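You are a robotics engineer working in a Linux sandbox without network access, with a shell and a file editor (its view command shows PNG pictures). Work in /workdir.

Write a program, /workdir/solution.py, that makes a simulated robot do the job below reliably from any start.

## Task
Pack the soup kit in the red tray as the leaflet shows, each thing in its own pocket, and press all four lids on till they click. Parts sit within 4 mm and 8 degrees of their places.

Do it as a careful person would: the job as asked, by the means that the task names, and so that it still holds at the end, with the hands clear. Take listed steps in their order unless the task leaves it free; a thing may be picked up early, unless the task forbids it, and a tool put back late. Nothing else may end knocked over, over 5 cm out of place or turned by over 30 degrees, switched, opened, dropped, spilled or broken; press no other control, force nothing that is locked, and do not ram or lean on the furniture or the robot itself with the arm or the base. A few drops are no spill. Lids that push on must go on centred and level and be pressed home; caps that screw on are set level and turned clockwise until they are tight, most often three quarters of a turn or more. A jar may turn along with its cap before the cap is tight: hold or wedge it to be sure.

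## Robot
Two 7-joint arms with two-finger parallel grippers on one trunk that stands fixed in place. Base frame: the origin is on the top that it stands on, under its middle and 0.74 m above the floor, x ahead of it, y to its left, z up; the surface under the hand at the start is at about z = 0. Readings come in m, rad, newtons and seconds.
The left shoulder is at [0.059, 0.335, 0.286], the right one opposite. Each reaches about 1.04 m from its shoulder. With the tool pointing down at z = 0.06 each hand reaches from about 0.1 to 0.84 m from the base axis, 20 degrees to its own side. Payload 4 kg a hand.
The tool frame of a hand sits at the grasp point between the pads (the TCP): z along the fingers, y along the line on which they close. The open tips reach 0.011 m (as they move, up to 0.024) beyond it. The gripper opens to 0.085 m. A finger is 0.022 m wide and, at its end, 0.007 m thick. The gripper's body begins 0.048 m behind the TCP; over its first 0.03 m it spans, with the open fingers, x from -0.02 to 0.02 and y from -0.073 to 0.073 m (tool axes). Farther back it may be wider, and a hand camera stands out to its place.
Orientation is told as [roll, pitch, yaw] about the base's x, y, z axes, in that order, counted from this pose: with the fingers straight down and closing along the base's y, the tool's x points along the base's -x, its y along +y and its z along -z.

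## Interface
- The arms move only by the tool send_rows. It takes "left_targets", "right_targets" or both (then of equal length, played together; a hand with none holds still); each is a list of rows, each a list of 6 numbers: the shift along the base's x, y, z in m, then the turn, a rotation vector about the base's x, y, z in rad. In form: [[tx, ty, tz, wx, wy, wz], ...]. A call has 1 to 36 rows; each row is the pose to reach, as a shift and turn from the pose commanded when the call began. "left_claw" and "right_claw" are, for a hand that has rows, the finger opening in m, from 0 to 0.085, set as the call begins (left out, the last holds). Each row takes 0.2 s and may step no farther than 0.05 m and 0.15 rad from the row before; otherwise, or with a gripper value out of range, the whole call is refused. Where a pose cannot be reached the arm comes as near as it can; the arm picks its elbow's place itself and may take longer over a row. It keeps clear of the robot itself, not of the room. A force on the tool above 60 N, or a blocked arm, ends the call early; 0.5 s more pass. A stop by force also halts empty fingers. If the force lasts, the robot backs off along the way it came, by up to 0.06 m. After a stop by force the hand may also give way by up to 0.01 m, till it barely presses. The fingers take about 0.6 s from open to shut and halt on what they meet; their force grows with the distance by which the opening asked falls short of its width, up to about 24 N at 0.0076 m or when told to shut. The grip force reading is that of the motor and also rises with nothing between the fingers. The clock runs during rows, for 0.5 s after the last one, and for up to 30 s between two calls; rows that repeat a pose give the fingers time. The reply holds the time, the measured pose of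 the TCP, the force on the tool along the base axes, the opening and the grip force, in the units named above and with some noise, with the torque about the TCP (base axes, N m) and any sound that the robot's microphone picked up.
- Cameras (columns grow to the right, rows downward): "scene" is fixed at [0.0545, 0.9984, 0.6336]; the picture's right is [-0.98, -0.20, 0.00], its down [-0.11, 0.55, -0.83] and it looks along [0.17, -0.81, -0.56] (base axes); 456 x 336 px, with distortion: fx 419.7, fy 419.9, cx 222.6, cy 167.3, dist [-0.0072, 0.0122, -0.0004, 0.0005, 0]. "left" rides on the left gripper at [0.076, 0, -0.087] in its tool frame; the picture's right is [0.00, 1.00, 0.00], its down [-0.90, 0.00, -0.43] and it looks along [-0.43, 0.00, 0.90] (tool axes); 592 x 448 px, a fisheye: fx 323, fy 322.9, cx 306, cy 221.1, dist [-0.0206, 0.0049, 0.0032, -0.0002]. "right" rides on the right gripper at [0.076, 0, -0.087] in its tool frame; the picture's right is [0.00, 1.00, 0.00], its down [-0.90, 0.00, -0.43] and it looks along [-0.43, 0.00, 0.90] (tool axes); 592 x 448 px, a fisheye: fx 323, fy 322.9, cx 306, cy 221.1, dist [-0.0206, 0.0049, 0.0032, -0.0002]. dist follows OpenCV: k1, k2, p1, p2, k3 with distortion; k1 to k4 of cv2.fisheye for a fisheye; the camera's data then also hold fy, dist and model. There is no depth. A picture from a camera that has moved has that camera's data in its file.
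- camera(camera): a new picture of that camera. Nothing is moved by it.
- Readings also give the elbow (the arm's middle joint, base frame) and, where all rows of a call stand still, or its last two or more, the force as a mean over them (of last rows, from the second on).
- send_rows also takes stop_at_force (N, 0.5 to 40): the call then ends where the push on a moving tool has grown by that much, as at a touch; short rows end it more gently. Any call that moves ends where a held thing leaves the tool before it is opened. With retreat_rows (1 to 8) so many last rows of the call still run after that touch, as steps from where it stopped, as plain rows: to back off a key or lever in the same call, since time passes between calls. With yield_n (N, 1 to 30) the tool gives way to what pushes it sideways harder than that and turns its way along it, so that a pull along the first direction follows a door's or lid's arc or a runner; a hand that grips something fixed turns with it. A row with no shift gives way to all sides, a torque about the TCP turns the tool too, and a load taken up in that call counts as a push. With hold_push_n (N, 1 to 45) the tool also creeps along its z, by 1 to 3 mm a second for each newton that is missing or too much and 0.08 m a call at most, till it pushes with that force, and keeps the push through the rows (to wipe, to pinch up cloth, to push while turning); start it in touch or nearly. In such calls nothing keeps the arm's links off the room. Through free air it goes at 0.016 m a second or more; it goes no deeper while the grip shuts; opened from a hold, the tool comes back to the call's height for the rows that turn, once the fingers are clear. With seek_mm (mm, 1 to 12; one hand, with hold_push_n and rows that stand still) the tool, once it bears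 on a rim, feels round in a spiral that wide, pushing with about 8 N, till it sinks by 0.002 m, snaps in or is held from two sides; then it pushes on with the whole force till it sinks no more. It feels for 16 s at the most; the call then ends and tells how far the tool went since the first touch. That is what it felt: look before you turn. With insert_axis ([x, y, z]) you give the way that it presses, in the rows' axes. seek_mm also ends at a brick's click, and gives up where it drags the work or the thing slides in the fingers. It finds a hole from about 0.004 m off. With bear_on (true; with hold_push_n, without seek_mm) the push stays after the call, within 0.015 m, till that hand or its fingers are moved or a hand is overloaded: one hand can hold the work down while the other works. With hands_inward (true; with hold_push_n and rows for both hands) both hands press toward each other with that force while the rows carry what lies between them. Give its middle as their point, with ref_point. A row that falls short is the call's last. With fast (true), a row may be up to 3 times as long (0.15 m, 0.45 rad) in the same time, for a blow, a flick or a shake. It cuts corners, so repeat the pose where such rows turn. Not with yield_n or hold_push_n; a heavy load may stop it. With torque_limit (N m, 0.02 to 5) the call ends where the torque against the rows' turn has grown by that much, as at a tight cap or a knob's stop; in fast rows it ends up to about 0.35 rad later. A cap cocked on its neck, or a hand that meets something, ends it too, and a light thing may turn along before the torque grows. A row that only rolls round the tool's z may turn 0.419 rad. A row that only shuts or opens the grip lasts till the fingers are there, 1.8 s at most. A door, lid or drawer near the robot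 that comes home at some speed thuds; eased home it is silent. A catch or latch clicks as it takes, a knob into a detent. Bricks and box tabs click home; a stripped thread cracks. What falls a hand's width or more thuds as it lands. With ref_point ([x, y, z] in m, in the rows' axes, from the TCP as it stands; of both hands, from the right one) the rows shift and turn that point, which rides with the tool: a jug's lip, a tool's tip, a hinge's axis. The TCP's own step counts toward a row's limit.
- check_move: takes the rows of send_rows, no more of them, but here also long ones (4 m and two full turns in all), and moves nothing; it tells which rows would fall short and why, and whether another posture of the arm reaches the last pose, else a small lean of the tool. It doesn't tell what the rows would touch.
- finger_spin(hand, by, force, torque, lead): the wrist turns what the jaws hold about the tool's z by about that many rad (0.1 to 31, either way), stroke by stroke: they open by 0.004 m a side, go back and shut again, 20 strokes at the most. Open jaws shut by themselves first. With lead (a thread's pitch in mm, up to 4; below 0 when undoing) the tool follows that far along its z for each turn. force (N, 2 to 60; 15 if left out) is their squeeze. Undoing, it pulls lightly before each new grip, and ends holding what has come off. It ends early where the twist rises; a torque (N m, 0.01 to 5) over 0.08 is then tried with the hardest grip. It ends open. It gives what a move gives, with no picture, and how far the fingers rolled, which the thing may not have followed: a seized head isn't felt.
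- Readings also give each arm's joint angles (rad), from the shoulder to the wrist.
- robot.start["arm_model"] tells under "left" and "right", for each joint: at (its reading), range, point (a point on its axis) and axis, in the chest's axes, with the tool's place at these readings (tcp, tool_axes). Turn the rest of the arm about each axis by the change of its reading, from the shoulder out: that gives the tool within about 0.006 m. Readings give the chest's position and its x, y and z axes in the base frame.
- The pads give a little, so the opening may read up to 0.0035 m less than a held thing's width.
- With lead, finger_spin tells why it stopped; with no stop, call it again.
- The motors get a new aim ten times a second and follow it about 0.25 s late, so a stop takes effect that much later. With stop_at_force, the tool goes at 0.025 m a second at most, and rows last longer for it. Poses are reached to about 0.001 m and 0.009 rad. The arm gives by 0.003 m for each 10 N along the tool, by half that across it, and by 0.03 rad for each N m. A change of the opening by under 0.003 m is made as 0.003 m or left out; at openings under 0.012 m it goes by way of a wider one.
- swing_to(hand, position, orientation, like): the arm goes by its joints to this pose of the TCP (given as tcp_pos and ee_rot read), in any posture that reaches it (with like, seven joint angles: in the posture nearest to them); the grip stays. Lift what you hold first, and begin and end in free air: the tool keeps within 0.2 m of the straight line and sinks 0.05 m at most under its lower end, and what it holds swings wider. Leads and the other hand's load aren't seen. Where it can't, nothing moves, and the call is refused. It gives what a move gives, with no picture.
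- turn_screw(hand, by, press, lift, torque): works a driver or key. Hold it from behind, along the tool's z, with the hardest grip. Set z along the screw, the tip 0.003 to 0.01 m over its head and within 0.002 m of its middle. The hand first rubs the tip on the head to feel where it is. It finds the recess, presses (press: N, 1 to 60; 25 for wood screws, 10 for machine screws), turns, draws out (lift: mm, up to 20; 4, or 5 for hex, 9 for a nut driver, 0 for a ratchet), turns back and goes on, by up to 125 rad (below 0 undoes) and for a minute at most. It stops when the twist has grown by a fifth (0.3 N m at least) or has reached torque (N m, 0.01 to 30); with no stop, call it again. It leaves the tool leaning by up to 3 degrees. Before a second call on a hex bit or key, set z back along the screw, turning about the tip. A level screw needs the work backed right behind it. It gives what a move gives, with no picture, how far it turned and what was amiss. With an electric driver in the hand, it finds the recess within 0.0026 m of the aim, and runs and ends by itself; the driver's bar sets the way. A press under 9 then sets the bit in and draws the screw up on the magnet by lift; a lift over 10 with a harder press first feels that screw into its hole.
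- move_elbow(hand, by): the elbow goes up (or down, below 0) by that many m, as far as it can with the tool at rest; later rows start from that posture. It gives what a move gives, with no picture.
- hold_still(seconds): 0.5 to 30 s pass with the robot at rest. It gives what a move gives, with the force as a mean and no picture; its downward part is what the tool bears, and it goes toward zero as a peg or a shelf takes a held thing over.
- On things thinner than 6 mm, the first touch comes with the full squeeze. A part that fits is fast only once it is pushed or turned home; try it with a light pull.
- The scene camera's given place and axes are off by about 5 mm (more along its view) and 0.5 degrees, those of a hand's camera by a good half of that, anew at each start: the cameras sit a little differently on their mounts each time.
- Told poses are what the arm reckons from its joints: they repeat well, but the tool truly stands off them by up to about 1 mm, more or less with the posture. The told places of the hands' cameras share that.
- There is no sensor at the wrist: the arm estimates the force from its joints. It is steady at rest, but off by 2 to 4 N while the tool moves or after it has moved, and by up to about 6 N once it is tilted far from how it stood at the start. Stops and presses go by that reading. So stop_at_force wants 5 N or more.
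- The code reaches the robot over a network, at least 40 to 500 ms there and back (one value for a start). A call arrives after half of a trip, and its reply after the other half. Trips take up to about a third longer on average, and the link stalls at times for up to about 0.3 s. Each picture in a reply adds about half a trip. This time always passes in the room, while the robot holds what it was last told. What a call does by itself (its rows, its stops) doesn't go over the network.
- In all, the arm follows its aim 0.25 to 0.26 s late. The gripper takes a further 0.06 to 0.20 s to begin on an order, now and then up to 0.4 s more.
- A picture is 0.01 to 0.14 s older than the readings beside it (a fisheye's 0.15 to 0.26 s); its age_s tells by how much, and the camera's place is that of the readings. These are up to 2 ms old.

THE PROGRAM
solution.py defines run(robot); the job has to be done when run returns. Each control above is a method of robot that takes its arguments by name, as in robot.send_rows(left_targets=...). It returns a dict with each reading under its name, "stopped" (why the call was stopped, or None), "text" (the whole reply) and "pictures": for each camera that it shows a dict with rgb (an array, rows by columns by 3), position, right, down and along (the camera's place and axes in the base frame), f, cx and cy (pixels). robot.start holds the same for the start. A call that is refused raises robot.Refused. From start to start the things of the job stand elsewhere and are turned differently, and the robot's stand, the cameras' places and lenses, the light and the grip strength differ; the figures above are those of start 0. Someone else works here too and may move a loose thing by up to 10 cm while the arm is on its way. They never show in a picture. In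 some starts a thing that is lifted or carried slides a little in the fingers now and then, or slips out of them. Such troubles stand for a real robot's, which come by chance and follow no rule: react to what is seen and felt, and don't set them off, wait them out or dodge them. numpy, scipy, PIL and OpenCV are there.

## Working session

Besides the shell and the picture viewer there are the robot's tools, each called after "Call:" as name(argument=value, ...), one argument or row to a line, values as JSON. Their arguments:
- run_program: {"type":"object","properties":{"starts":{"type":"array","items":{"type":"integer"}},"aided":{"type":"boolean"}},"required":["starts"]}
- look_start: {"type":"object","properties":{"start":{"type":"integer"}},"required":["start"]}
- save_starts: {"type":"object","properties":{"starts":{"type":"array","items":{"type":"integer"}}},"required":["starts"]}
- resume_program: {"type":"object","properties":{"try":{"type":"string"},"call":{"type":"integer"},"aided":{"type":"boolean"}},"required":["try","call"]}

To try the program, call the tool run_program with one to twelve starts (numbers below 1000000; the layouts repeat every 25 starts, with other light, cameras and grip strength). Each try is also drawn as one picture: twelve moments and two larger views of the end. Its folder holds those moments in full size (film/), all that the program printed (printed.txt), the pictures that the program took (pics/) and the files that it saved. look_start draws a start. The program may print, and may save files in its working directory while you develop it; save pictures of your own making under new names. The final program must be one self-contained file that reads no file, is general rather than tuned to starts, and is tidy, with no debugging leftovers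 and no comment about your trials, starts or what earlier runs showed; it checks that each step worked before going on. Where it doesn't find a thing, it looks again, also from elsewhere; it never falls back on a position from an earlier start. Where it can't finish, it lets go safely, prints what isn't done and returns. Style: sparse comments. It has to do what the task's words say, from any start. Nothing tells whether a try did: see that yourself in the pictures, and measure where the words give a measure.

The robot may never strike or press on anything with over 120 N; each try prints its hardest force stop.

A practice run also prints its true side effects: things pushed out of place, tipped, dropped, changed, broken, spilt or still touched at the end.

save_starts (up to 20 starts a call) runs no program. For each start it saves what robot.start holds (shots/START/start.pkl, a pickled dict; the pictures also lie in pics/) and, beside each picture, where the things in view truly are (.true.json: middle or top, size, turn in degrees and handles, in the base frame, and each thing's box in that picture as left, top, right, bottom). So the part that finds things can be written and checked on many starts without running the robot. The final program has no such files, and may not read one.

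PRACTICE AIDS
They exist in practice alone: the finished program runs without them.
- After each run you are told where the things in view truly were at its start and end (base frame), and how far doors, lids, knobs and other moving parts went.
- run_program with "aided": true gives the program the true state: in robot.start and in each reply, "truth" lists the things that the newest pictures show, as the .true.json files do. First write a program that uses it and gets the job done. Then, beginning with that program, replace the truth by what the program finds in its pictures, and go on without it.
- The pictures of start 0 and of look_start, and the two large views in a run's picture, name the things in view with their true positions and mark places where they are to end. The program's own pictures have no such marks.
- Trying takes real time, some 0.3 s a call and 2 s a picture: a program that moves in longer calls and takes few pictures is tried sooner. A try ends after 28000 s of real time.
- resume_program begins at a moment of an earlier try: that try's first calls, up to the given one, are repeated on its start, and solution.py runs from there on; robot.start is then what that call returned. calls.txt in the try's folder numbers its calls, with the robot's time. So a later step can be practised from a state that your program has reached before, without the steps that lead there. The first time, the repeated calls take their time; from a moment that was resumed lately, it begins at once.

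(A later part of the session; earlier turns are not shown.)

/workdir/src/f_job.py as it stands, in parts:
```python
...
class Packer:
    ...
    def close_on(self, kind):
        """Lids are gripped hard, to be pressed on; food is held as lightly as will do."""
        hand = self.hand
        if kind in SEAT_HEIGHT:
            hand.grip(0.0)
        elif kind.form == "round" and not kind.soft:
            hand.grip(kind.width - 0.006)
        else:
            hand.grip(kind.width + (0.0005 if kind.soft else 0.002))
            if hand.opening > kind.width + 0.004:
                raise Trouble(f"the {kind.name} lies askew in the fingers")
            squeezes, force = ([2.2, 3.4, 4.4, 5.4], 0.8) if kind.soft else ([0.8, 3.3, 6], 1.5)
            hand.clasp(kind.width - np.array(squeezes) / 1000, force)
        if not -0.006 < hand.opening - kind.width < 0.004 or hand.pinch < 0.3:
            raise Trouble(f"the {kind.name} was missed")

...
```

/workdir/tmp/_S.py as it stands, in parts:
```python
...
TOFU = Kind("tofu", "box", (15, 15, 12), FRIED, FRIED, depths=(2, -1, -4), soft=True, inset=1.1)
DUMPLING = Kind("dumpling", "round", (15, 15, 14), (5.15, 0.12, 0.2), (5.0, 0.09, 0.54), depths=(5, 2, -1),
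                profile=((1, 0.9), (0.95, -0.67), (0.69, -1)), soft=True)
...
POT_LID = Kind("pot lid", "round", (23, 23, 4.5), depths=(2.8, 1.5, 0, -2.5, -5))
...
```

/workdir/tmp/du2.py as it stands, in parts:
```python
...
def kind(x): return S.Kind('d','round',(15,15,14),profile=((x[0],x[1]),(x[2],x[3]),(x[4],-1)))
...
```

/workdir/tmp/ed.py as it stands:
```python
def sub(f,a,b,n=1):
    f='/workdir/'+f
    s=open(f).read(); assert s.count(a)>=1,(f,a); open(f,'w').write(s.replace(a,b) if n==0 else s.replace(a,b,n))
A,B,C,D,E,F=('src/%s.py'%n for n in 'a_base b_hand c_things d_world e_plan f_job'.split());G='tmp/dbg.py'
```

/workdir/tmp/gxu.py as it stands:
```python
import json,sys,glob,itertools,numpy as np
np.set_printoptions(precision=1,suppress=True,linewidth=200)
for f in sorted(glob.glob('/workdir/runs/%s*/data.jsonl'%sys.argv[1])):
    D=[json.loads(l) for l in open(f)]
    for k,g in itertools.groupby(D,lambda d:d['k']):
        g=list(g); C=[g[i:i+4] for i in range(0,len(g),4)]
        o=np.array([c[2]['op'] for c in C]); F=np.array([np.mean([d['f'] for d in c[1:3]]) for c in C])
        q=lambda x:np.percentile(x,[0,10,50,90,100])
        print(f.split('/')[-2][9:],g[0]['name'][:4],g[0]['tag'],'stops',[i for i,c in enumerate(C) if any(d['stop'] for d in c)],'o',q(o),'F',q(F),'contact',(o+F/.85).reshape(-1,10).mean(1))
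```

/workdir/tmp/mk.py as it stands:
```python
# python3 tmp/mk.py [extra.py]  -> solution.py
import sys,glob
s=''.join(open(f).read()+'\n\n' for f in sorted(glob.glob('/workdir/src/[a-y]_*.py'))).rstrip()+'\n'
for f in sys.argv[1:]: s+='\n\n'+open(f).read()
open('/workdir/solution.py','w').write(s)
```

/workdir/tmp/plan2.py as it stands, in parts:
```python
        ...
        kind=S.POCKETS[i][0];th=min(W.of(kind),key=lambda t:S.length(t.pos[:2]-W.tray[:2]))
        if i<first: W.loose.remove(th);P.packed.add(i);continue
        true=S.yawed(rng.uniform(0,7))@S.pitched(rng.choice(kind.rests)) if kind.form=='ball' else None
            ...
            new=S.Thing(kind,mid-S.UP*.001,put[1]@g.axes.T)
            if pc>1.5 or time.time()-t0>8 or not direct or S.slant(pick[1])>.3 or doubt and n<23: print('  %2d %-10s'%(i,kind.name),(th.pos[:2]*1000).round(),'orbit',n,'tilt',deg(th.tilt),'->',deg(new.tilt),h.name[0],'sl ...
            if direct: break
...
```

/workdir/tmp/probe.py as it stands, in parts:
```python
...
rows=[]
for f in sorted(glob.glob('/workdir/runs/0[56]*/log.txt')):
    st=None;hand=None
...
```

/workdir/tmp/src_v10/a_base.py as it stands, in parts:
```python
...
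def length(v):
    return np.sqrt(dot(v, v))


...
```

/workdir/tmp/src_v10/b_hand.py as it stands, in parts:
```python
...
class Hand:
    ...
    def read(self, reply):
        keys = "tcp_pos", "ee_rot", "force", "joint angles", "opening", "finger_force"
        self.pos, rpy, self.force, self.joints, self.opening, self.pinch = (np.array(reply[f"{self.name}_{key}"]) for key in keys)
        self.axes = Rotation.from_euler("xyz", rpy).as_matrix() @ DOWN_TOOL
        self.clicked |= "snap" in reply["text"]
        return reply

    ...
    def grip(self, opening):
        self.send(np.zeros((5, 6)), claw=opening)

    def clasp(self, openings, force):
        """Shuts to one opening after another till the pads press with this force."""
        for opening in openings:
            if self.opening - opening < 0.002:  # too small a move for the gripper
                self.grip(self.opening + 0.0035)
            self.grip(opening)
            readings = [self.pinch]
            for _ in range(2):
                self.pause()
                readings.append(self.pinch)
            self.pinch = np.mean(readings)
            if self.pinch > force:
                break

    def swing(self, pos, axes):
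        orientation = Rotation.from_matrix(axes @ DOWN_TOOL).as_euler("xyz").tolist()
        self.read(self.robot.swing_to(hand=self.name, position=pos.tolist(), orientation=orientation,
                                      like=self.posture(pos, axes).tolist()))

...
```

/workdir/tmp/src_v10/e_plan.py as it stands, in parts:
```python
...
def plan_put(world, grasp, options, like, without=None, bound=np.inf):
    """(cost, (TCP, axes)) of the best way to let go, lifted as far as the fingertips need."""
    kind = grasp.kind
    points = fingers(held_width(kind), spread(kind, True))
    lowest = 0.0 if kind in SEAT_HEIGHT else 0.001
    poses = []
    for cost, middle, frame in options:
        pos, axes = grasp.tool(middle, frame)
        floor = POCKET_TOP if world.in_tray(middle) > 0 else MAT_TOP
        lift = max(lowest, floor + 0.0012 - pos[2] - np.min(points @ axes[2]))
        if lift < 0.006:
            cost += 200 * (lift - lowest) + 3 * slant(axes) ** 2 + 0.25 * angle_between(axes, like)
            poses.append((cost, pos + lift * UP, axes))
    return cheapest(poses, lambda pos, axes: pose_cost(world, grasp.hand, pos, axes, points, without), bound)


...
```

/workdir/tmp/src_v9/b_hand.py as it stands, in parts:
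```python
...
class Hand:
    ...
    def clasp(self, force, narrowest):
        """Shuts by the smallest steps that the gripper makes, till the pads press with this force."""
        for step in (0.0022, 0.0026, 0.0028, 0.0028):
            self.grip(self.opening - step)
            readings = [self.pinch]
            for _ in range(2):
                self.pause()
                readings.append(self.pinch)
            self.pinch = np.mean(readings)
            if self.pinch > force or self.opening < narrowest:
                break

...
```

```bash
cd /workdir; python3 tmp/gxu.py 068
```

```text
302 frie row1 stops [] o [25.9 27.5 28.1 28.4 28.4] F [0.7 1.  1.2 1.7 2.7] contact [29.4 29.5 29.5 29.4 29.5 29.4]
302 frie long stops [] o [26.8 26.8 28.4 28.8 29.2] F [0.5 0.9 1.3 2.2 2.6] contact [29.6 29.6 29.9 29.8 29.8 29.9]
302 dump row1 stops [21] o [25.9 25.9 26.8 27.5 28.4] F [0.1 0.5 0.9 1.5 1.9] contact [28.9 28.9 27.8 27.4 27.4 27.3]
302 dump long stops [] o [26.5 27.5 28.1 28.4 28.4] F [0.  0.3 0.7 1.2 2.3] contact [28.9 28.8 28.7 28.9 28.9 29. ]
304 whit row1 stops [] o [ 0.   1.2  9.8 23.9 27.6] F [ 0.   0.   0.1  3.5 28.4] contact [25.3 18.7 12.2  6.9  9.5 14.6]
304 dump long stops [3] o [26.  26.  26.5 26.8 28.1] F [0.  0.1 0.4 0.8 1.6] contact [27.7 27.1 27.1 27.  26.9 26.9]
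304 dump row1 stops [] o [27.3 27.3 27.6 27.6 28.1] F [0.4 0.7 1.  1.4 1.5] contact [28.8 28.8 28.9 28.6 28.7 28.8]
309 frie row1 stops [] o [28.1 31.4 31.4 31.4 31.4] F [0.  0.  0.1 0.1 1.5] contact [31.1 31.5 31.5 31.4 31.5 31.5]
309 frie long stops [9, 56] o [24.8 25.1 26.7 28.4 29.7] F [0.  0.1 0.9 1.9 2.3] contact [29.5 28.4 27.8 27.4 27.4 27.3]
309 dump row1 stops [] o [26.4 26.4 26.7 26.7 27.1] F [0.4 0.8 1.2 1.5 1.8] contact [28.1 28.1 27.9 27.9 27.9 28.1]
309 dump long stops [17, 33] o [22.4 22.8 24.8 28.1 28.4] F [0.1 0.1 0.5 1.1 2.4] contact [28.6 28.  26.2 24.8 23.5 23.5]
316 frie row1 stops [36] o [26.5 26.7 28.  28.4 28.8] F [0.1 0.6 1.  1.5 2. ] contact [29.6 29.2 29.5 29.2 28.1 28.1]
316 frie long stops [6, 22, 31, 36, 51, 55] o [23.2 23.7 26.  28.4 28.8] F [0.  0.1 0.9 2.  3.3] contact [29.4 28.6 27.6 26.2 26.1 24.8]
316 dump row1 stops [] o [27.2 27.2 27.6 28.  28. ] F [0.7 0.9 1.1 1.5 2.2] contact [29.1 29.1 29.  29.1 29.1 28.8]
316 dump long stops [4, 8, 11, 12, 22, 24] o [25.6 25.6 26.2 27.2 28. ] F [0.1 0.2 0.4 0.8 1.1] contact [28.1 27.6 26.6 26.6 26.7 26.5]
```

```bash
cd /workdir/tmp; python3 - <<'E'
from ed import *
s=open('/workdir/'+B).read()
a=s.index('    def clasp('); b=s.index('    def swing(')
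old=open('/workdir/tmp/src_v9/b_hand.py').read()
new=old[old.index('    def clasp('):old.index('    def swing(')]
new=new.replace('"""Shuts by the smallest steps that the gripper makes, till the pads press with this force."""','"""Shuts till the pads press with this force, by the gripper\'s smallest steps, as longer ones can overshoot."""')
open('/workdir/'+B,'w').write(s[:a]+new+s[b:])
sub(F,'''            hand.grip(kind.width + (0.0005 if kind.soft else 0.002))
''','''            hand.grip(kind.width + {DUMPLING: -0.0001, TOFU: 0.0005}.get(kind, 0.002))  # just short of a touch
''')
sub(F,'''            squeezes, force = ([2.2, 3.4, 4.4, 5.4], 0.8) if kind.soft else ([0.8, 3.3, 6], 1.5)
            hand.clasp(kind.width - np.array(squeezes) / 1000, force)
''','''            hand.clasp(0.4 if kind.soft else 1.5, kind.width - 0.006)
''')
E
cd ..; grep -n "def clasp" -A12 src/b_hand.py; grep -n "def close_on" -A16 src/f_job.py
python3 tmp/probe.py 2>&1 | grep 065; awk '$1>=240 && $1<=256' runs/065_start324/log.txt | cut -c1-220
```

```text
106:    def clasp(self, force, narrowest):
107-        """Shuts till the pads press with this force, by the gripper's smallest steps, as longer ones can overshoot."""
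108-        for step in (0.0022, 0.0026, 0.0028, 0.0028):
109-            self.grip(self.opening - step)
110-            readings = [self.pinch]
111-            for _ in range(2):
112-                self.pause()
113-                readings.append(self.pinch)
114-            self.pinch = np.mean(readings)
115-            if self.pinch > force or self.opening < narrowest:
116-                break
117-
118-    def swing(self, pos, axes):
250:    def close_on(self, kind):
251-        """Lids are gripped hard, to be pressed on; food is held as lightly as will do."""
252-        hand = self.hand
253-        if kind in SEAT_HEIGHT:
254-            hand.grip(0.0)
255-        elif kind.form == "round" and not kind.soft:
256-            hand.grip(kind.width - 0.006)
257-        else:
258-            hand.grip(kind.width + {DUMPLING: -0.0001, TOFU: 0.0005}.get(kind, 0.002))  # just short of a touch
259-            if hand.opening > kind.width + 0.004:
260-                raise Trouble(f"the {kind.name} lies askew in the fingers")
261-            hand.clasp(0.4 if kind.soft else 1.5, kind.width - 0.006)
262-        if not -0.006 < hand.opening - kind.width < 0.004 or hand.pinch < 0.3:
263-            raise Trouble(f"the {kind.name} was missed")
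264-
265-    def approach(self, thing, pos, axes):
266-        """Lowers the open fingers round a thing, after a last look from just above it."""
065_start304 5 left [-3.   0.  19.4] 150.0 [433.7 126.3  56.5] True [5.0, 5.4, 4.9, 4.7]
065_start316 3 right [ 3.   0.  19.4] -135.0 [425.  246.   55.6] True [5.7, 5.8, 6.2, 6.0, 5.7, 6.1, 2.1]
065_start316 4 right [ 0.   0.  19.4] -135.0 [426.8 191.3  56.8] True [5.7, 5.7, 5.3, 3.4]
065_start323 4 right [-3.   0.  19.4] -45.0 [430.1 192.9  56.2] False [5.8, 6.1, 6.2, 6.0, 6.2, 6.0, 5.9, 5.5, 6.1, 5.9, 6.3, 6.1, 6.0, 6.1, 6.1, 5.9, 6.3, 6.3, 6.2, 6.2, 6.2]
065_start323 4 left [ 0.   0.  19.4] -135.0 [434.  189.4  56.9] False [6.5, 6.4, 6.6, 6.4, 6.5, 6.5, 6.5, 6.5, 6.4, 6.5, 6.5, 6.4, 6.3, 6.5, 6.5, 6.7, 6.5, 6.5, 6.4, 6.6, 6.5]
 240  445.8     track_tray 382.4 172.2 -0.08 
 240  445.8      fit in check_pocket <blue pot [429.4 129.7  26. ] tilt 0 yaw 90 s0.85> moved [-1.  -0.4  0. ] colour 0.17 
 240  445.8      fit in check_pocket <blue pot [429.9 128.7  25.1] tilt 6 yaw 90 s0.87> moved [ 0.5 -1.  -0.9] colour 0.20 
 240  445.8     check_pocket <blue pot [429.4 129.7  26. ] tilt 0 yaw 90 s0.85> 
 240  445.8  transfer 3
 240  445.8   plan [<left off [ 3.   0.  19.4] pitch 0>, [[258.9 -83.7  33.9], ax(yaw -90 slant 0)], True] 
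 240  445.8   use left
 243  454.4   grip 58.0 -> at [330.2 540.2 300. ] ax(yaw -90 slant 6) F [ 0.1 -1.  -0.1] open 58.3/0.1N 
 246  460.2   locate <pot lid [259.1 -81.8  14.5] tilt 0 yaw 0 s0.67> 
 246  460.2   plan [<left off [ 3.   0.  19.4] pitch 0>, [[259.1 -84.8  33.9], ax(yaw -90 slant 0)], True] 
 246  460.2   pick <pot lid [259.1 -81.8  14.5] tilt 0 yaw 0 s0.67> <left off [ 3.   0.  19.4] pitch 0> [259.1 -84.8  33.9] ax(yaw -90 slant 0)
 247  462.4    grip 58.0 -> at [ 258.5 -157.2   97.8] ax(yaw -90 slant 0) F [-0.2  0.5 -1.1] open 58.3/0.1N 
 249  464.7    settle err [-0.1 -0.4 -0.3] 
 251  465.5    fit in confirm <pot lid [258.8 -82.3  14.5] tilt 0 yaw 0 s0.69> moved [-0.3 -0.5  0. ] colour 0.00 
 252  471.7    lower True to [259.1 -84.8  33.9] at [259.1 -84.8  33.4] ax(yaw -90 slant 0) F [-0.2 -0.1 -0.8] open 58.3/0.0N 
 252  471.7    settle err [ 0.  -0.  -0.5] 
 253  473.8    grip 0.0 -> at [259.1 -85.   33.8] ax(yaw -90 slant 0) F [-0.4 -0.5 -0.1] open 0.0/28.7N 
 253  473.8  PRINT Trouble: the pot lid was missed
 253  473.8  recover
 254  475.6   grip 5.0 -> at [258.8 -84.9  34. ] ax(yaw -90 slant 0) F [-0.6 -0.4 -0.2] open 3.5/0.4N 
 255  477.8  survey [-12.1  17.6   0. ]
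```

```bash
cd /workdir/tmp; python3 - <<'E'
from ed import *
sub(E,'''        if lift < 0.006:
            cost += 200 * (lift - lowest)''','''        if kind is POT_LID:  # a stretched arm is less exact
            cost += 15 * max(length((pos - grasp.hand.shoulder)[:2]) - 0.55, 0)
        if lift < 0.006:
            cost += 200 * (lift - lowest)''')
E
cd ..; python3 tmp/mk.py; cd tmp; sed -e "s/if i<first: W.loose/if i>5: break\n        if i<first: W.loose/" -e "s/if pc>1.5 or time/if 1 or pc>1.5 or time/" plan2.py > plan3.py; head -20 dev.py | grep -n "_S\|src" ; timeout 560 python3 plan3.py 3 1 | awk '/layout/{printf "\n%s:",$2; next} {gsub(/\[ +/,"["); printf " (%s %s %s %s pc%s %s)", $4,$5,$12,$14,$16,($0~/STAGE/?"STAGE":"")}' | cut -c1-200
```

```text
5:def source(): return ''.join(open(f).read()+'\n\n' for f in sorted(glob.glob('/workdir/src/[a-y]_*.py'))).rstrip()+'\n'
7:open('/workdir/tmp/_S.py','w').write(source())
8:exec(compile(source(),'/workdir/tmp/_S.py','exec'),S.__dict__)
 (3, 4, 11, 13, pc15, )
0: ([189. 98.] r 13 pc0.0 STAGE) ([240. 120.] r 0 pc0.0 ) ([281. -42.] l 0 pc0.0 ) ([225. -146.] l 0 pc0.0 )
1: ([251. -63.] l 0 pc0.0 ) ([106. -8.] l 12 pc0.2 STAGE) ([270. -10.] l 0 pc0.0 ) ([126. -225.] l 0 pc1.4 )
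2: ([277. -55.] l 0 pc0.0 ) ([189. -102.] l 10 pc0.0 STAGE) ([270. -10.] l 0 pc0.0 ) ([105. -227.] l 12 pc0.0 STAGE) ([270. -10.] l 0 pc0.0 )
3: ([202. 3.] l 0 pc0.0 ) ([138. 92.] r 0 pc0.0 ) ([137. -233.] l 0 pc1.6 )
4: ([136. 117.] r 0 pc0.0 ) ([211. -78.] l 0 pc0.0 STAGE) ([270. -10.] l 0 pc0.0 ) ([164. -257.] l 0 pc1.2 )
5: ([252. -178.] l 0 pc0.0 ) ([78. -182.] l 0 pc0.1 ) ([231. -303.] l 6 pc0.0 STAGE) ([270. -210.] l 0 pc0.0 )
6: ([207. 85.] l 0 pc1.0 ) ([179. -25.] l 4 pc0.1 STAGE) ([270. -10.] l 0 pc0.0 ) ([208. -147.] l 0 pc0.0 )
7: ([136. 15.] l 0 pc0.7 ) ([179. -72.] l 4 pc0.0 STAGE) ([270. -10.] l 0 pc0.0 ) ([137. -210.] l 0 pc0.3 )
8: ([184. -100.] l 11 pc0.0 STAGE) ([270. -110.] l 0 pc0.0 ) ([99. -70.] l 0 pc1.2 ) ([184. -273.] l 7 pc0.0 STAGE) ([270. -120.] l 0 pc0.0 )
9: ([216. -17.] l 0 pc0.0 ) ([217. -89.] l 0 pc0.0 ) ([147. -233.] l 0 pc0.7 )
10: ([266. -31.] l 0 pc0.0 ) ([187. -7.] l 13 pc0.0 STAGE) ([270. -10.] l 0 pc0.0 ) ([124. -235.] l 12 pc0.0 STAGE) ([270. -10.] l 0 pc0.0 )
11: ([286. -11.] l 0 pc0.0 ) ([209. 7.] l 0 pc0.1 ) ([121. -145.] l 0 pc0.0 )
12: ([194. 30.] l 0 pc0.4 ) ([111. -56.] l 0 pc0.7 ) ([143. -225.] l 0 pc0.5 )
13: ([215. -122.] l 0 pc0.0 ) ([116. 34.] r 0 pc1.4 ) ([212. -302.] l 0 pc0.0 )
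14: ([254. -115.] l 0 pc0.0 ) ([91. -71.] l 0 pc2.2 ) ([95. -182.] l 0 pc0.1 )
15: ([258. 90.] l 0 pc0.6 ) ([240. -59.] l 0 pc0.0 ) ([254. -303.] l 0 pc0.0 )
16: ([278. -54.] l 0 pc0.0 ) ([96. 147.] r 0 pc0.0 ) ([183. -149.] l 10 pc0.0 STAGE) ([270. -10.] l 0 pc0.0 )
17: ([237. -66.] l 0 pc0.0 ) ([252. -226.] l 0 pc0.0 ) ([188. -330.] l 0 pc1.1 )
18: ([251. -1.] l 0 pc0.0 ) ([219. -150.] l 0 pc0.0 ) ([190. -306.] l 7 pc0.0 STAGE) ([270. -150.] l 0 pc0.0 )
19: ([179. 23.] r 5 pc0.1 STAGE) ([270. -110.] l 0 pc0.0 ) ([70. -89.] l 0 pc2.6 ) ([174. -327.] l 12 pc0.0 STAGE) ([270. -140.] l 0 pc0.0 )
20: ([257. 33.] l 0 pc0.0 ) ([125. 22.] l 0 pc1.2 ) ([187. -155.] l 12 pc0.0 STAGE) ([270. -20.] l 0 pc0.0 )
21: ([229. 31.] l 0 pc0.2 ) ([119. 33.] l 0 pc1.7 ) ([179. -173.] l 7 pc0.0 STAGE) ([270. -20.] l 0 pc0.0 )
22: ([253. -144.] l 0 pc0.0 ) ([146. -54.] l 0 pc0.0 ) ([185. -291.] l 9 pc0.0 STAGE) ([260. -150.] l 0 pc0.0 )
23: ([233. 88.] l 0 pc0.8 ) ([86. 68.] r 12 pc0.3 STAGE) ([270. -10.] l 0 pc0.0 ) ([160. -248.] l 0 pc0.6 )
24: ([259. -81.] l 0 pc0.0 ) ([91. 126.] r 0 pc0.0 ) ([172. -161.] l 15 pc0.0 STAGE) ([270. -10.] l 0 pc0.0 )
```

```bash
cd /workdir/tmp; fmt() { awk '/layout/{printf "\n%s:",$2; next} {gsub(/\[ +/,"["); printf " (%s%s %s %s%s)", $4,$5,$12,$16,($0~/STAGE/?" S":"")}' | tr -d '[].'; }; timeout 280 python3 plan3.py 3 1 | fmt > /tmp/new.txt; sed -i 's/cost += 15 \* max(length((pos - grasp/cost += 0 * max(length((pos - grasp/' ../src/e_plan.py; timeout 280 python3 plan3.py 3 1 | fmt > /tmp/old.txt; sed -i 's/cost += 0 \* max(length((pos - grasp/cost += 15 * max(length((pos - grasp/' ../src/e_plan.py; diff /tmp/old.txt /tmp/new.txt | grep '^[<>]' | sort -k2,2n -s; grep -h " pick <pot lid" ../runs/0[56]*/log.txt | grep left | sed 's/.*pick <pot lid \[ *\([-0-9.]*\)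 *\([-0-9.]*\).*/\1 \2/' | awk '$2<-200{printf "(%d,%d) ",$1,$2}'
```

```text
< 0: (18998 r 00 S) (240120 r 00) (281-42 r 00) (225-146 l 00)
> 0: (18998 r 00 S) (240120 r 00) (281-42 l 00) (225-146 l 00)
< 6: (20785 r 00) (179-25 r 00 S) (270-10 r 00) (208-147 l 00)
> 6: (20785 l 10) (179-25 l 01 S) (270-10 l 00) (208-147 l 00)
< 15: (25890 r 00) (240-59 r 04) (254-303 l 00)
> 15: (25890 l 06) (240-59 l 00) (254-303 l 00)
< 20: (25733 l 00) (12522 r 06) (187-155 l 00 S) (270-20 l 00)
> 20: (25733 l 00) (12522 l 12) (187-155 l 00 S) (270-20 l 00)
< 21: (22931 l 02) (11933 r 10) (179-173 l 00 S) (270-20 l 00)
> 21: (22931 l 02) (11933 l 17) (179-173 l 00 S) (270-20 l 00)
< 23: (23388 r 00) (8668 r 30) (160-248 l 06)
> 23: (23388 l 08) (8668 r 03 S) (270-10 l 00) (160-248 l 06)
(103,-226) (162,-258) (125,-225) (134,-232) (137,-209) (211,-300) (137,-233) (184,-273) (252,-305) (174,-326) (183,-290) (126,-225) (148,-232) (123,-235) (185,-290) (251,-227) (188,-331) (188,-306) (103,-226) (230,-301) (137,-210) (140,-226) (211,-301) (104,-226) (162,-256) (146,-232) (157,-247) 
```

```bash
cd /workdir; grep -n "stretched" -A1 src/e_plan.py; rm -rf tmp/src_v10; cp -r src tmp/src_v10; python3 tmp/mk.py tmp/dbg.py; python3 -c "import ast;ast.parse(open('solution.py').read())"
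```

```text
118:        if kind is POT_LID:  # a stretched arm is less exact
119-            cost += 15 * max(length((pos - grasp.hand.shoulder)[:2]) - 0.55, 0)
```

Call:
run_program(
  starts=[325,331,335,339,340,344,346,348],
)

```text
start 325: the program ran to its end; ended at 3010 s after 1558 calls; force stops 0; side effects: none; picture: runs/069_start325/film.png
truly, at the start (base frame, m): black soup ball middle [0.154, 0.45, 0.013], turned -70.0 degrees; black soup ball middle [0.159, 0.373, 0.013], turned 104.0 degrees; black soup ball middle [0.143, 0.319, 0.013], turned 178.0 degrees; white fish ball middle [0.311, 0.334, 0.023], turned -89.0 degrees; white fish ball middle [0.312, 0.407, 0.023], turned -78.0 degrees; white fish ball middle [0.31, 0.479, 0.023], turned -83.0 degrees; fried tofu piece middle [0.391, 0.331, 0.022], turned -115.0 degrees; fried tofu piece middle [0.524, 0.426, 0.018], turned 16.0 degrees; dumpling middle [0.452, 0.321, 0.024], turned 116.0 degrees; dumpling middle [0.397, 0.42, 0.024], turned 89.0 degrees; small lime middle [0.322, 0.546, 0.013], turned -177.0 degrees; braised quail egg middle [0.47, 0.497, 0.022], turned 121.0 degrees; white seasoning pot middle [0.157, 0.226, 0.013], turned 31.0 degrees; yellow seasoning pot middle [0.152, -0.018, 0.013], turned -41.0 degrees; blue seasoning pot middle [0.253, 0.19, 0.023], turned -120.0 degrees; pot lid middle [0.282, -0.042, 0.015], turned -69.0 degrees
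truly, at the end (base frame, m): black soup ball middle [0.363, 0.171, 0.026], turned -72.0 degrees; black soup ball middle [0.365, 0.212, 0.026], turned 72.0 degrees; black soup ball middle [0.364, 0.254, 0.026], turned 120.0 degrees; white fish ball middle [0.322, 0.255, 0.026], turned -133.0 degrees; white fish ball middle [0.322, 0.213, 0.026], turned -168.0 degrees; white fish ball middle [0.321, 0.17, 0.026], turned -54.0 degrees; fried tofu piece middle [0.324, 0.088, 0.025], turned -90.0 degrees; fried tofu piece middle [0.323, 0.13, 0.025], turned 90.0 degrees; dumpling middle [0.369, 0.088, 0.027], turned 133.0 degrees; dumpling middle [0.369, 0.129, 0.027], turned 60.0 degrees; small lime middle [0.413, 0.085, 0.026], turned 104.0 degrees; braised quail egg middle [0.447, 0.085, 0.025], turned 75.0 degrees; white seasoning pot middle [0.431, 0.244, 0.026], turned -32.0 degrees; yellow seasoning pot middle [0.43, 0.187, 0.026], turned -72.0 degrees; blue seasoning pot middle [0.43, 0.13, 0.026], turned -106.0 degrees; pot lid middle [0.43, 0.187, 0.037], turned -113.0 degrees
1558 The kit is packed and all four lids have clicked.
calls 1558 t 3009.4 cpu 102

start 331: the program ran to its end; ended at 2135 s after 1245 calls; force stops 0; side effects: none; picture: runs/069_start331/film.png
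truly, at the start (base frame, m): black soup ball middle [0.252, 0.386, 0.023], turned 146.0 degrees; black soup ball middle [0.152, 0.345, 0.013], turned 57.0 degrees; black soup ball middle [0.23, 0.482, 0.023], turned -78.0 degrees; white fish ball middle [0.311, 0.334, 0.023], turned -89.0 degrees; white fish ball middle [0.312, 0.407, 0.023], turned -78.0 degrees; white fish ball middle [0.31, 0.479, 0.023], turned -83.0 degrees; fried tofu piece middle [0.391, 0.331, 0.022], turned -115.0 degrees; fried tofu piece middle [0.418, 0.486, 0.022], turned -111.0 degrees; dumpling middle [0.473, 0.33, 0.024], turned -91.0 degrees; dumpling middle [0.419, 0.396, 0.024], turned 16.0 degrees; small lime middle [0.375, 0.54, 0.013], turned 75.0 degrees; braised quail egg middle [0.561, 0.527, 0.012], turned -168.0 degrees; white seasoning pot middle [0.167, 0.421, 0.013], turned -54.0 degrees; yellow seasoning pot middle [0.172, 0.165, 0.013], turned 88.0 degrees; blue seasoning pot middle [0.232, 0.322, 0.023], turned -106.0 degrees; pot lid middle [0.178, -0.025, 0.011], turned 116.0 degrees
truly, at the end (base frame, m): black soup ball middle [0.363, 0.256, 0.026], turned -153.0 degrees; black soup ball middle [0.365, 0.214, 0.026], turned 100.0 degrees; black soup ball middle [0.365, 0.172, 0.026], turned -38.0 degrees; white fish ball middle [0.322, 0.255, 0.026], turned -133.0 degrees; white fish ball middle [0.323, 0.214, 0.026], turned -167.0 degrees; white fish ball middle [0.322, 0.171, 0.026], turned -54.0 degrees; fried tofu piece middle [0.326, 0.087, 0.025], turned 180.0 degrees; fried tofu piece middle [0.326, 0.13, 0.025], turned -90.0 degrees; dumpling middle [0.37, 0.089, 0.027], turned -75.0 degrees; dumpling middle [0.369, 0.13, 0.027], turned -15.0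 degrees; small lime middle [0.412, 0.086, 0.026], turned 90.0 degrees; braised quail egg middle [0.447, 0.086, 0.025], turned -165.0 degrees; white seasoning pot middle [0.43, 0.246, 0.026], turned -68.0 degrees; yellow seasoning pot middle [0.43, 0.188, 0.026], turned 118.0 degrees; blue seasoning pot middle [0.43, 0.13, 0.026], turned -120.0 degrees; pot lid middle [0.43, 0.188, 0.037], turned 162.0 degrees
1245 The kit is packed and all four lids have clicked.
calls 1245 t 2134.7 cpu 97

start 335: the program ran to its end; ended at 2439 s after 1472 calls; force stops 0; side effects: none; picture: runs/069_start335/film.png
truly, at the start (base frame, m): black soup ball middle [0.168, 0.345, 0.013], turned 65.0 degrees; black soup ball middle [0.229, 0.407, 0.023], turned -93.0 degrees; black soup ball middle [0.23, 0.482, 0.023], turned -78.0 degrees; white fish ball middle [0.146, 0.449, 0.013], turned -43.0 degrees; white fish ball middle [0.312, 0.407, 0.023], turned -78.0 degrees; white fish ball middle [0.31, 0.479, 0.023], turned -83.0 degrees; fried tofu piece middle [0.394, 0.353, 0.022], turned 153.0 degrees; fried tofu piece middle [0.391, 0.404, 0.022], turned -99.0 degrees; dumpling middle [0.473, 0.33, 0.024], turned -91.0 degrees; dumpling middle [0.506, 0.401, 0.024], turned -10.0 degrees; small lime middle [0.161, 0.512, 0.013], turned -29.0 degrees; braised quail egg middle [0.561, 0.509, 0.011], turned -34.0 degrees; white seasoning pot middle [0.168, 0.244, 0.013], turned 62.0 degrees; yellow seasoning pot middle [0.171, 0.07, 0.013], turned 41.0 degrees; blue seasoning pot middle [0.227, 0.315, 0.023], turned -177.0 degrees; pot lid middle [0.188, -0.007, 0.013], turned -64.0 degrees
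truly, at the end (base frame, m): black soup ball middle [0.364, 0.257, 0.026], turned -12.0 degrees; black soup ball middle [0.366, 0.215, 0.026], turned -46.0 degrees; black soup ball middle [0.365, 0.17, 0.026], turned -48.0 degrees; white fish ball middle [0.323, 0.171, 0.026], turned -24.0 degrees; white fish ball middle [0.324, 0.256, 0.026], turned -91.0 degrees; white fish ball middle [0.324, 0.215, 0.026], turned 100.0 degrees; fried tofu piece middle [0.327, 0.087, 0.025], turned -180.0 degrees; fried tofu piece middle [0.326, 0.129, 0.025], turned -90.0 degrees; dumpling middle [0.37, 0.088, 0.027], turned -75.0 degrees; dumpling middle [0.372, 0.129, 0.027], turned 22.0 degrees; small lime middle [0.414, 0.085, 0.026], turned -75.0 degrees; braised quail egg middle [0.448, 0.087, 0.025], turned -47.0 degrees; white seasoning pot middle [0.432, 0.245, 0.026], turned 91.0 degrees; yellow seasoning pot middle [0.431, 0.187, 0.026], turned 25.0 degrees; blue seasoning pot middle [0.431, 0.129, 0.026], turned 168.0 degrees; pot lid middle [0.431, 0.187, 0.037], turned -17.0 degrees
740 Trouble: stopped in row 8 (left hand): the held thing left the tool; the commanded pose is now the measured one
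1472 The kit is packed and all four lids have clicked.
calls 1472 t 2438.9 cpu 124

start 339: the program ran to its end; ended at 2262 s after 1353 calls; force stops 0; side effects: none; picture: runs/069_start339/film.png
truly, at the start (base frame, m): black soup ball middle [0.137, 0.28, 0.013], turned 105.0 degrees; black soup ball middle [0.229, 0.407, 0.023], turned -93.0 degrees; black soup ball middle [0.229, 0.482, 0.023], turned -78.0 degrees; white fish ball middle [0.311, 0.335, 0.023], turned -89.0 degrees; white fish ball middle [0.152, 0.445, 0.013], turned -135.0 degrees; white fish ball middle [0.156, 0.342, 0.013], turned -36.0 degrees; fried tofu piece middle [0.38, 0.339, 0.022], turned 159.0 degrees; fried tofu piece middle [0.391, 0.404, 0.022], turned -99.0 degrees; dumpling middle [0.472, 0.33, 0.024], turned -91.0 degrees; dumpling middle [0.507, 0.424, 0.024], turned 66.0 degrees; small lime middle [0.384, 0.461, 0.023], turned 123.0 degrees; braised quail egg middle [0.543, 0.519, 0.011], turned 76.0 degrees; white seasoning pot middle [0.227, 0.22, 0.023], turned 141.0 degrees; yellow seasoning pot middle [0.221, 0.074, 0.023], turned -74.0 degrees; blue seasoning pot middle [0.138, 0.188, 0.013], turned -91.0 degrees; pot lid middle [0.254, -0.115, 0.015], turned -96.0 degrees
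truly, at the end (base frame, m): black soup ball middle [0.364, 0.256, 0.026], turned 87.0 degrees; black soup ball middle [0.364, 0.215, 0.026], turned -46.0 degrees; black soup ball middle [0.364, 0.172, 0.026], turned -47.0 degrees; white fish ball middle [0.322, 0.256, 0.026], turned -134.0 degrees; white fish ball middle [0.322, 0.171, 0.026], turned -118.0 degrees; white fish ball middle [0.321, 0.214, 0.026], turned -64.0 degrees; fried tofu piece middle [0.324, 0.088, 0.025], turned 90.0 degrees; fried tofu piece middle [0.324, 0.13, 0.025], turned -89.0 degrees; dumpling middle [0.369, 0.089, 0.027], turned -75.0 degrees; dumpling middle [0.37, 0.13, 0.027], turned 94.0 degrees; small lime middle [0.413, 0.087, 0.026], turned 135.0 degrees; braised quail egg middle [0.447, 0.087, 0.025], turned -49.0 degrees; white seasoning pot middle [0.43, 0.247, 0.026], turned 82.0 degrees; yellow seasoning pot middle [0.43, 0.189, 0.026], turned -88.0 degrees; blue seasoning pot middle [0.43, 0.131, 0.026], turned -75.0 degrees; pot lid middle [0.43, 0.247, 0.037], turned -141.0 degrees
1353 The kit is packed and all four lids have clicked.
calls 1353 t 2262.1 cpu 90

start 340: the program ran to its end; ended at 2232 s after 1274 calls; force stops 0; side effects: none; picture: runs/069_start340/film.png
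truly, at the start (base frame, m): black soup ball middle [0.265, 0.288, 0.023], turned 166.0 degrees; black soup ball middle [0.132, 0.245, 0.013], turned -91.0 degrees; black soup ball middle [0.23, 0.432, 0.023], turned -78.0 degrees; white fish ball middle [0.158, 0.416, 0.013], turned -71.0 degrees; white fish ball middle [0.312, 0.357, 0.023], turned -78.0 degrees; white fish ball middle [0.31, 0.429, 0.023], turned -83.0 degrees; fried tofu piece middle [0.372, 0.3, 0.022], turned -6.0 degrees; fried tofu piece middle [0.407, 0.364, 0.022], turned -33.0 degrees; dumpling middle [0.473, 0.28, 0.024], turned -91.0 degrees; dumpling middle [0.515, 0.501, 0.014], turned 171.0 degrees; small lime middle [0.361, 0.431, 0.023], turned -152.0 degrees; braised quail egg middle [0.436, 0.501, 0.011], turned -45.0 degrees; white seasoning pot middle [0.154, 0.362, 0.013], turned -96.0 degrees; yellow seasoning pot middle [0.162, 0.108, 0.013], turned 52.0 degrees; blue seasoning pot middle [0.245, 0.217, 0.023], turned 39.0 degrees; pot lid middle [0.258, 0.089, 0.015], turned 179.0 degrees
truly, at the end (base frame, m): black soup ball middle [0.364, 0.205, 0.026], turned 105.0 degrees; black soup ball middle [0.364, 0.163, 0.026], turned -120.0 degrees; black soup ball middle [0.365, 0.12, 0.026], turned -34.0 degrees; white fish ball middle [0.323, 0.121, 0.026], turned -67.0 degrees; white fish ball middle [0.323, 0.204, 0.026], turned -125.0 degrees; white fish ball middle [0.323, 0.164, 0.026], turned -158.0 degrees; fried tofu piece middle [0.324, 0.037, 0.025], turned -90.0 degrees; fried tofu piece middle [0.323, 0.08, 0.025], turned 0.0 degrees; dumpling middle [0.37, 0.037, 0.027], turned -75.0 degrees; dumpling middle [0.37, 0.081, 0.027], turned -90.0 degrees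; small lime middle [0.413, 0.036, 0.026], turned -120.0 degrees; braised quail egg middle [0.447, 0.037, 0.025], turned -135.0 degrees; white seasoning pot middle [0.43, 0.196, 0.026], turned -58.0 degrees; yellow seasoning pot middle [0.431, 0.138, 0.026], turned 82.0 degrees; blue seasoning pot middle [0.43, 0.079, 0.026], turned 53.0 degrees; pot lid middle [0.43, 0.196, 0.037], turned -122.0 degrees
1274 The kit is packed and all four lids have clicked.
calls 1274 t 2231.8 cpu 100

start 344: the program ran to its end; ended at 2914 s after 1605 calls; force stops 0; side effects: none; picture: runs/069_start344/film.png
truly, at the start (base frame, m): black soup ball middle [0.134, 0.27, 0.013], turned 131.0 degrees; black soup ball middle [0.229, 0.307, 0.023], turned -93.0 degrees; black soup ball middle [0.23, 0.382, 0.023], turned -78.0 degrees; white fish ball middle [0.311, 0.234, 0.023], turned -89.0 degrees; white fish ball middle [0.148, 0.086, 0.013], turned -60.0 degrees; white fish ball middle [0.158, 0.363, 0.013], turned 118.0 degrees; fried tofu piece middle [0.405, 0.223, 0.022], turned -105.0 degrees; fried tofu piece middle [0.444, 0.308, 0.022], turned 64.0 degrees; dumpling middle [0.473, 0.23, 0.024], turned -91.0 degrees; dumpling middle [0.462, 0.455, 0.014], turned 13.0 degrees; small lime middle [0.362, 0.393, 0.023], turned -93.0 degrees; braised quail egg middle [0.495, 0.291, 0.022], turned 139.0 degrees; white seasoning pot middle [0.255, 0.081, 0.023], turned 7.0 degrees; yellow seasoning pot middle [0.149, -0.064, 0.013], turned -18.0 degrees; blue seasoning pot middle [0.164, 0.174, 0.013], turned 92.0 degrees; pot lid middle [0.178, 0.023, 0.011], turned 0.0 degrees
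truly, at the end (base frame, m): black soup ball middle [0.369, 0.107, 0.026], turned 115.0 degrees; black soup ball middle [0.368, 0.149, 0.026], turned -34.0 degrees; black soup ball middle [0.366, 0.065, 0.026], turned -35.0 degrees; white fish ball middle [0.326, 0.151, 0.026], turned -133.0 degrees; white fish ball middle [0.326, 0.109, 0.026], turned -29.0 degrees; white fish ball middle [0.324, 0.066, 0.026], turned 107.0 degrees; fried tofu piece middle [0.324, -0.018, 0.025], turned 178.0 degrees; fried tofu piece middle [0.324, 0.026, 0.025], turned 88.0 degrees; dumpling middle [0.37, -0.018, 0.027], turned -76.0 degrees; dumpling middle [0.372, 0.023, 0.027], turned -31.0 degrees; small lime middle [0.413, -0.022, 0.026], turned -75.0 degrees; braised quail egg middle [0.446, -0.025, 0.025], turned 123.0 degrees; white seasoning pot middle [0.434, 0.138, 0.026], turned 43.0 degrees; yellow seasoning pot middle [0.432, 0.08, 0.026], turned -30.0 degrees; blue seasoning pot middle [0.43, 0.021, 0.026], turned 62.0 degrees; pot lid middle [0.434, 0.138, 0.037], turned -35.0 degrees
101 Trouble: stopped in row 6 (left hand): the held thing left the tool; the commanded pose is now the measured one
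477 Trouble: the pot lid is not where it was in the fingers
1128 Trouble: stopped in row 10 (left hand): the held thing left the tool; the commanded pose is now the measured one
1605 The kit is packed and all four lids have clicked.
calls 1605 t 2913.9 cpu 296

start 346: the program ran to its end; ended at 2400 s after 1534 calls; force stops 0; side effects: none; picture: runs/069_start346/film.png
truly, at the start (base frame, m): black soup ball middle [0.258, 0.309, 0.023], turned -101.0 degrees; black soup ball middle [0.138, 0.475, 0.013], turned -84.0 degrees; black soup ball middle [0.155, 0.311, 0.013], turned -162.0 degrees; white fish ball middle [0.152, 0.182, 0.013], turned -178.0 degrees; white fish ball middle [0.312, 0.407, 0.023], turned -78.0 degrees; white fish ball middle [0.31, 0.479, 0.023], turned -83.0 degrees; fried tofu piece middle [0.391, 0.331, 0.022], turned -115.0 degrees; fried tofu piece middle [0.503, 0.534, 0.017], turned -98.0 degrees; dumpling middle [0.491, 0.328, 0.024], turned 131.0 degrees; dumpling middle [0.545, 0.464, 0.014], turned 101.0 degrees; small lime middle [0.313, 0.553, 0.013], turned 155.0 degrees; braised quail egg middle [0.438, 0.486, 0.022], turned -93.0 degrees; white seasoning pot middle [0.168, 0.249, 0.013], turned -75.0 degrees; yellow seasoning pot middle [0.179, -0.078, 0.018], turned 160.0 degrees; blue seasoning pot middle [0.146, 0.397, 0.013], turned 168.0 degrees; pot lid middle [0.119, 0.032, 0.005], turned 117.0 degrees
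truly, at the end (base frame, m): black soup ball middle [0.365, 0.257, 0.026], turned -26.0 degrees; black soup ball middle [0.364, 0.173, 0.026], turned -160.0 degrees; black soup ball middle [0.364, 0.216, 0.026], turned -128.0 degrees; white fish ball middle [0.324, 0.258, 0.026], turned 140.0 degrees; white fish ball middle [0.322, 0.217, 0.026], turned -168.0 degrees; white fish ball middle [0.323, 0.174, 0.026], turned -98.0 degrees; fried tofu piece middle [0.326, 0.088, 0.025], turned -179.0 degrees; fried tofu piece middle [0.326, 0.131, 0.025], turned -89.0 degrees; dumpling middle [0.371, 0.088, 0.027], turned 73.0 degrees; dumpling middle [0.369, 0.129, 0.027], turned -150.0 degrees; small lime middle [0.413, 0.087, 0.026], turned -120.0 degrees; braised quail egg middle [0.447, 0.087, 0.025], turned -131.0 degrees; white seasoning pot middle [0.43, 0.247, 0.026], turned -136.0 degrees; yellow seasoning pot middle [0.43, 0.189, 0.026], turned 129.0 degrees; blue seasoning pot middle [0.431, 0.13, 0.026], turned 153.0 degrees; pot lid middle [0.43, 0.189, 0.037], turned 118.0 degrees
1534 The kit is packed and all four lids have clicked.
calls 1534 t 2400.0 cpu 128

start 348: the program ran to its end; ended at 2104 s after 1327 calls; force stops 0; side effects: none; picture: runs/069_start348/film.png
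truly, at the start (base frame, m): black soup ball middle [0.314, 0.348, 0.023], turned -26.0 degrees; black soup ball middle [0.138, 0.176, 0.013], turned 116.0 degrees; black soup ball middle [0.23, 0.482, 0.023], turned -78.0 degrees; white fish ball middle [0.149, 0.467, 0.013], turned 95.0 degrees; white fish ball middle [0.312, 0.407, 0.023], turned -78.0 degrees; white fish ball middle [0.31, 0.479, 0.023], turned -83.0 degrees; fried tofu piece middle [0.417, 0.333, 0.022], turned 162.0 degrees; fried tofu piece middle [0.436, 0.426, 0.022], turned -40.0 degrees; dumpling middle [0.473, 0.33, 0.024], turned -91.0 degrees; dumpling middle [0.492, 0.408, 0.024], turned -50.0 degrees; small lime middle [0.39, 0.483, 0.023], turned -82.0 degrees; braised quail egg middle [0.483, 0.571, 0.011], turned -129.0 degrees; white seasoning pot middle [0.132, 0.239, 0.013], turned 65.0 degrees; yellow seasoning pot middle [0.169, 0.071, 0.013], turned -33.0 degrees; blue seasoning pot middle [0.143, 0.306, 0.013], turned -103.0 degrees; pot lid middle [0.234, 0.088, 0.015], turned 179.0 degrees
truly, at the end (base frame, m): black soup ball middle [0.367, 0.258, 0.026], turned -25.0 degrees; black soup ball middle [0.368, 0.214, 0.026], turned 87.0 degrees; black soup ball middle [0.368, 0.171, 0.026], turned -36.0 degrees; white fish ball middle [0.326, 0.171, 0.026], turned 123.0 degrees; white fish ball middle [0.325, 0.257, 0.026], turned -154.0 degrees; white fish ball middle [0.326, 0.213, 0.026], turned 98.0 degrees; fried tofu piece middle [0.329, 0.089, 0.025], turned 90.0 degrees; fried tofu piece middle [0.328, 0.13, 0.025], turned 0.0 degrees; dumpling middle [0.374, 0.088, 0.027], turned -75.0 degrees; dumpling middle [0.374, 0.131, 0.027], turned -51.0 degrees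; small lime middle [0.417, 0.085, 0.026], turned -68.0 degrees; braised quail egg middle [0.451, 0.088, 0.025], turned 59.0 degrees; white seasoning pot middle [0.434, 0.246, 0.026], turned 51.0 degrees; yellow seasoning pot middle [0.432, 0.188, 0.026], turned -5.0 degrees; blue seasoning pot middle [0.434, 0.131, 0.026], turned -118.0 degrees; pot lid middle [0.434, 0.246, 0.037], turned 134.0 degrees
1327 The kit is packed and all four lids have clicked.
calls 1327 t 2103.9 cpu 100
```

```bash
cd /workdir; cat tmp/off.py | head -30; python3 tmp/probe.py 2>&1 | grep "^069"; grep -h "PRINT\|found" runs/069_start344/log.txt | cut -c1-330; for s in 325 331 335 339 340 344 346 348; do echo -n "$s: snaps $(grep -c 'HEARD snap' runs/069_start$s/log.txt) other sounds: $(grep HEARD runs/069_start$s/log.txt | grep -v snap | awk '{print $1,$4,$5}' | tr '\n' ';') stopped: $(grep -c STOPPED runs/069_start$s/log.txt); "; grep track_tray runs/069_start$s/log.txt | sed -n '1p;$p' | awk '{printf "%s %s %s -> ",$4,$5,$6}'; echo; done
```

```text
# offsets of the packed things from a tray pose fitted to the truth: python3 tmp/off.py run [all]
import sys,json,numpy as np
from scipy.optimize import least_squares
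P={'white seasoning pot':[(48,74)],'yellow seasoning pot':[(48,16)],'blue seasoning pot':[(48,-42)],'white fish ball':[(-60,84),(-60,42),(-60,0)],
'black soup ball':[(-18,84),(-18,42),(-18,0)],'fried tofu piece':[(-58,-84),(-58,-42)],'dumpling':[(-12,-84),(-12,-42)],'small lime':[(31,-86)],'braised quail egg':[(65,-86)]}
def offsets(T):
    T=[(n,np.array(c[:2])*1000) for n,c in T if n in P]
    def res(x):
        R=np.array([[np.cos(x[2]),-np.sin(x[2])],[np.sin(x[2]),np.cos(x[2])]])
        out=[]
        for n,c in T:
            d=(c-x[:2])@R-np.array(P[n]); out.append(d[np.hypot(*d.T).argmin()])
        return np.array(out)
    w=np.array([0 if 'egg' in n else 1 for n,c in T])[:,None]
    x0=np.r_[[c for n,c in T if n=='yellow seasoning pot'][0]-(48,16),0]
    x=least_squares(lambda x:(res(x)*w).ravel(),x0,loss='soft_l1').x
    return x,[(n,d) for (n,c),d in zip(T,res(x))]
if __name__=='__main__':
  for run in sys.argv[1:]:
    last=None
    L=[json.loads(l) for l in open(f'/workdir/runs/{run}/views.jsonl')]
    for v in L:
        T=[(o['name'],o['centre']) for o in v['truth'] or []]
        if sum(n in P for n,c in T)<15: continue
        x,o=offsets(T)
        if max(np.hypot(*d) for n,d in o)>8: continue
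        e=[d for n,d in o if 'egg' in n][0]; t=[(q['tilt'],q['yaw']) for q in v['truth'] if 'egg' in q['name']][0]
        s='%s tray %.1f %.1f %.2f egg %s %.1f tilt %s worst other %s'%(run,x[0],x[1],np.degrees(x[2]),e.round(1),np.hypot(*e),t,max((round(np.hypot(*d),1),n) for n,d in o if 'egg' not in n))
        if s!=last: print(v['n'],s)
        last=s
069_start325 3 right [ 3.   0.  19.4] -135.0 [426.5 243.   56.6] True [6.2, 5.9, 6.0, 6.2, 6.0, 6.3, 6.0, 6.3, 3.2]
069_start344 3 left [ 3.   0.  19.4] -135.0 [428.9 142.7  56.9] True [6.0, 5.9, 5.7, 3.6]
069_start346 3 left [ 3.   0.  19.4] -135.0 [427.2 244.9  56.3] True [5.3, 5.1, 5.9, 3.0]
069_start346 4 left [-3.   0.  19.4] 150.0 [433.3 187.9  56.2] True [5.9, 6.0, 6.3, 5.9, 2.8]
069_start346 5 left [-3.   0.  19.4] 150.0 [434.3 130.2  56.1] True [6.1, 5.5, 6.1, 5.7, 5.9, 6.3, 5.8, 6.1, 3.3]
069_start348 4 right [-6.   0.  19.4] -45.0 [428.1 192.4  56.6] True [5.5, 5.9, 6.2, 3.2]
  87  160.5     found 19 of 19 trli(420,-182,31)0.62 whpo(254,81,23)0.81 eg(494,290,21)0.74 yepo(148,-64,13)0.73 blba(134,269,13)0.73 li(361,390,23)0.72 blba(230,305,23)0.71 blba(229,381,23)0.69 to(404,222,22)0.68 du(472,229,24)0.65 to(443,307,22)0.59 blpo(163,174,13)0.58 du(461,452,14)t88 0.59 whba(311,233,23)0.82 whba(148,85,1
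 101  221.8  PRINT Trouble: stopped in row 6 (left hand): the held thing left the tool; the commanded pose is now the measured one
 176  372.3     found 19 of 19 trli(420,-182,31)0.63 yepo(149,-63,13)0.75 eg(494,290,21)0.74 blba(134,269,13)0.74 blba(229,305,23)0.73 li(362,390,23)0.72 blba(229,380,23)0.69 to(404,222,22)0.65 du(472,229,24)0.64 to(444,306,22)0.58 blpo(162,173,13)0.54 whpo(319,72,33)t77 0.62 du(462,452,14)t88 0.61 whba(311,233,23)0.82 whba(148,
 477  956.8  PRINT Trouble: the pot lid is not where it was in the fingers
 550 1110.7     found 15 of 15 trli(419,-183,31)0.62 eg(494,289,21)0.73 blba(134,269,13)0.72 blba(230,305,23)0.71 blba(229,380,23)0.70 li(362,391,23)0.70 du(472,228,24)0.67 to(405,222,22)0.64 to(442,306,22)0.60 du(461,453,14)t88 0.62 whba(311,233,23)0.82 whba(148,86,13)0.67 whba(157,361,13)0.61 poli(269,-110,14)0.70 poli(175,-32
1128 2117.0  PRINT Trouble: stopped in row 10 (left hand): the held thing left the tool; the commanded pose is now the measured one
1207 2280.4     found 4 of 4 trli(420,-182,31)0.62 eg(494,290,21)0.75 li(361,390,23)0.72 du(496,394,24)t88 0.63
1605 2913.9  PRINT The kit is packed and all four lids have clicked.
325: snaps 4 other sounds:  stopped: 0; 381.4 172.0 0.02 -> 381.8 170.9 -0.22 -> 
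331: snaps 4 other sounds:  stopped: 0; 382.3 172.0 0.03 -> 381.8 172.4 -0.03 -> 
335: snaps 4 other sounds:  stopped: 1; 382.0 171.7 0.00 -> 382.6 172.4 -0.09 -> 
339: snaps 4 other sounds:  stopped: 0; 382.0 172.2 0.05 -> 382.2 172.0 -0.03 -> 
340: snaps 4 other sounds:  stopped: 0; 381.4 122.2 0.14 -> 382.3 122.1 0.02 -> 
344: snaps 4 other sounds:  stopped: 2; 381.7 71.9 -0.06 -> 384.6 65.2 -1.49 -> 
346: snaps 4 other sounds:  stopped: 0; 381.9 172.5 0.11 -> 382.9 173.0 0.04 -> 
348: snaps 4 other sounds:  stopped: 0; 383.4 171.6 -0.00 -> 384.7 172.8 -0.01 -> 
```

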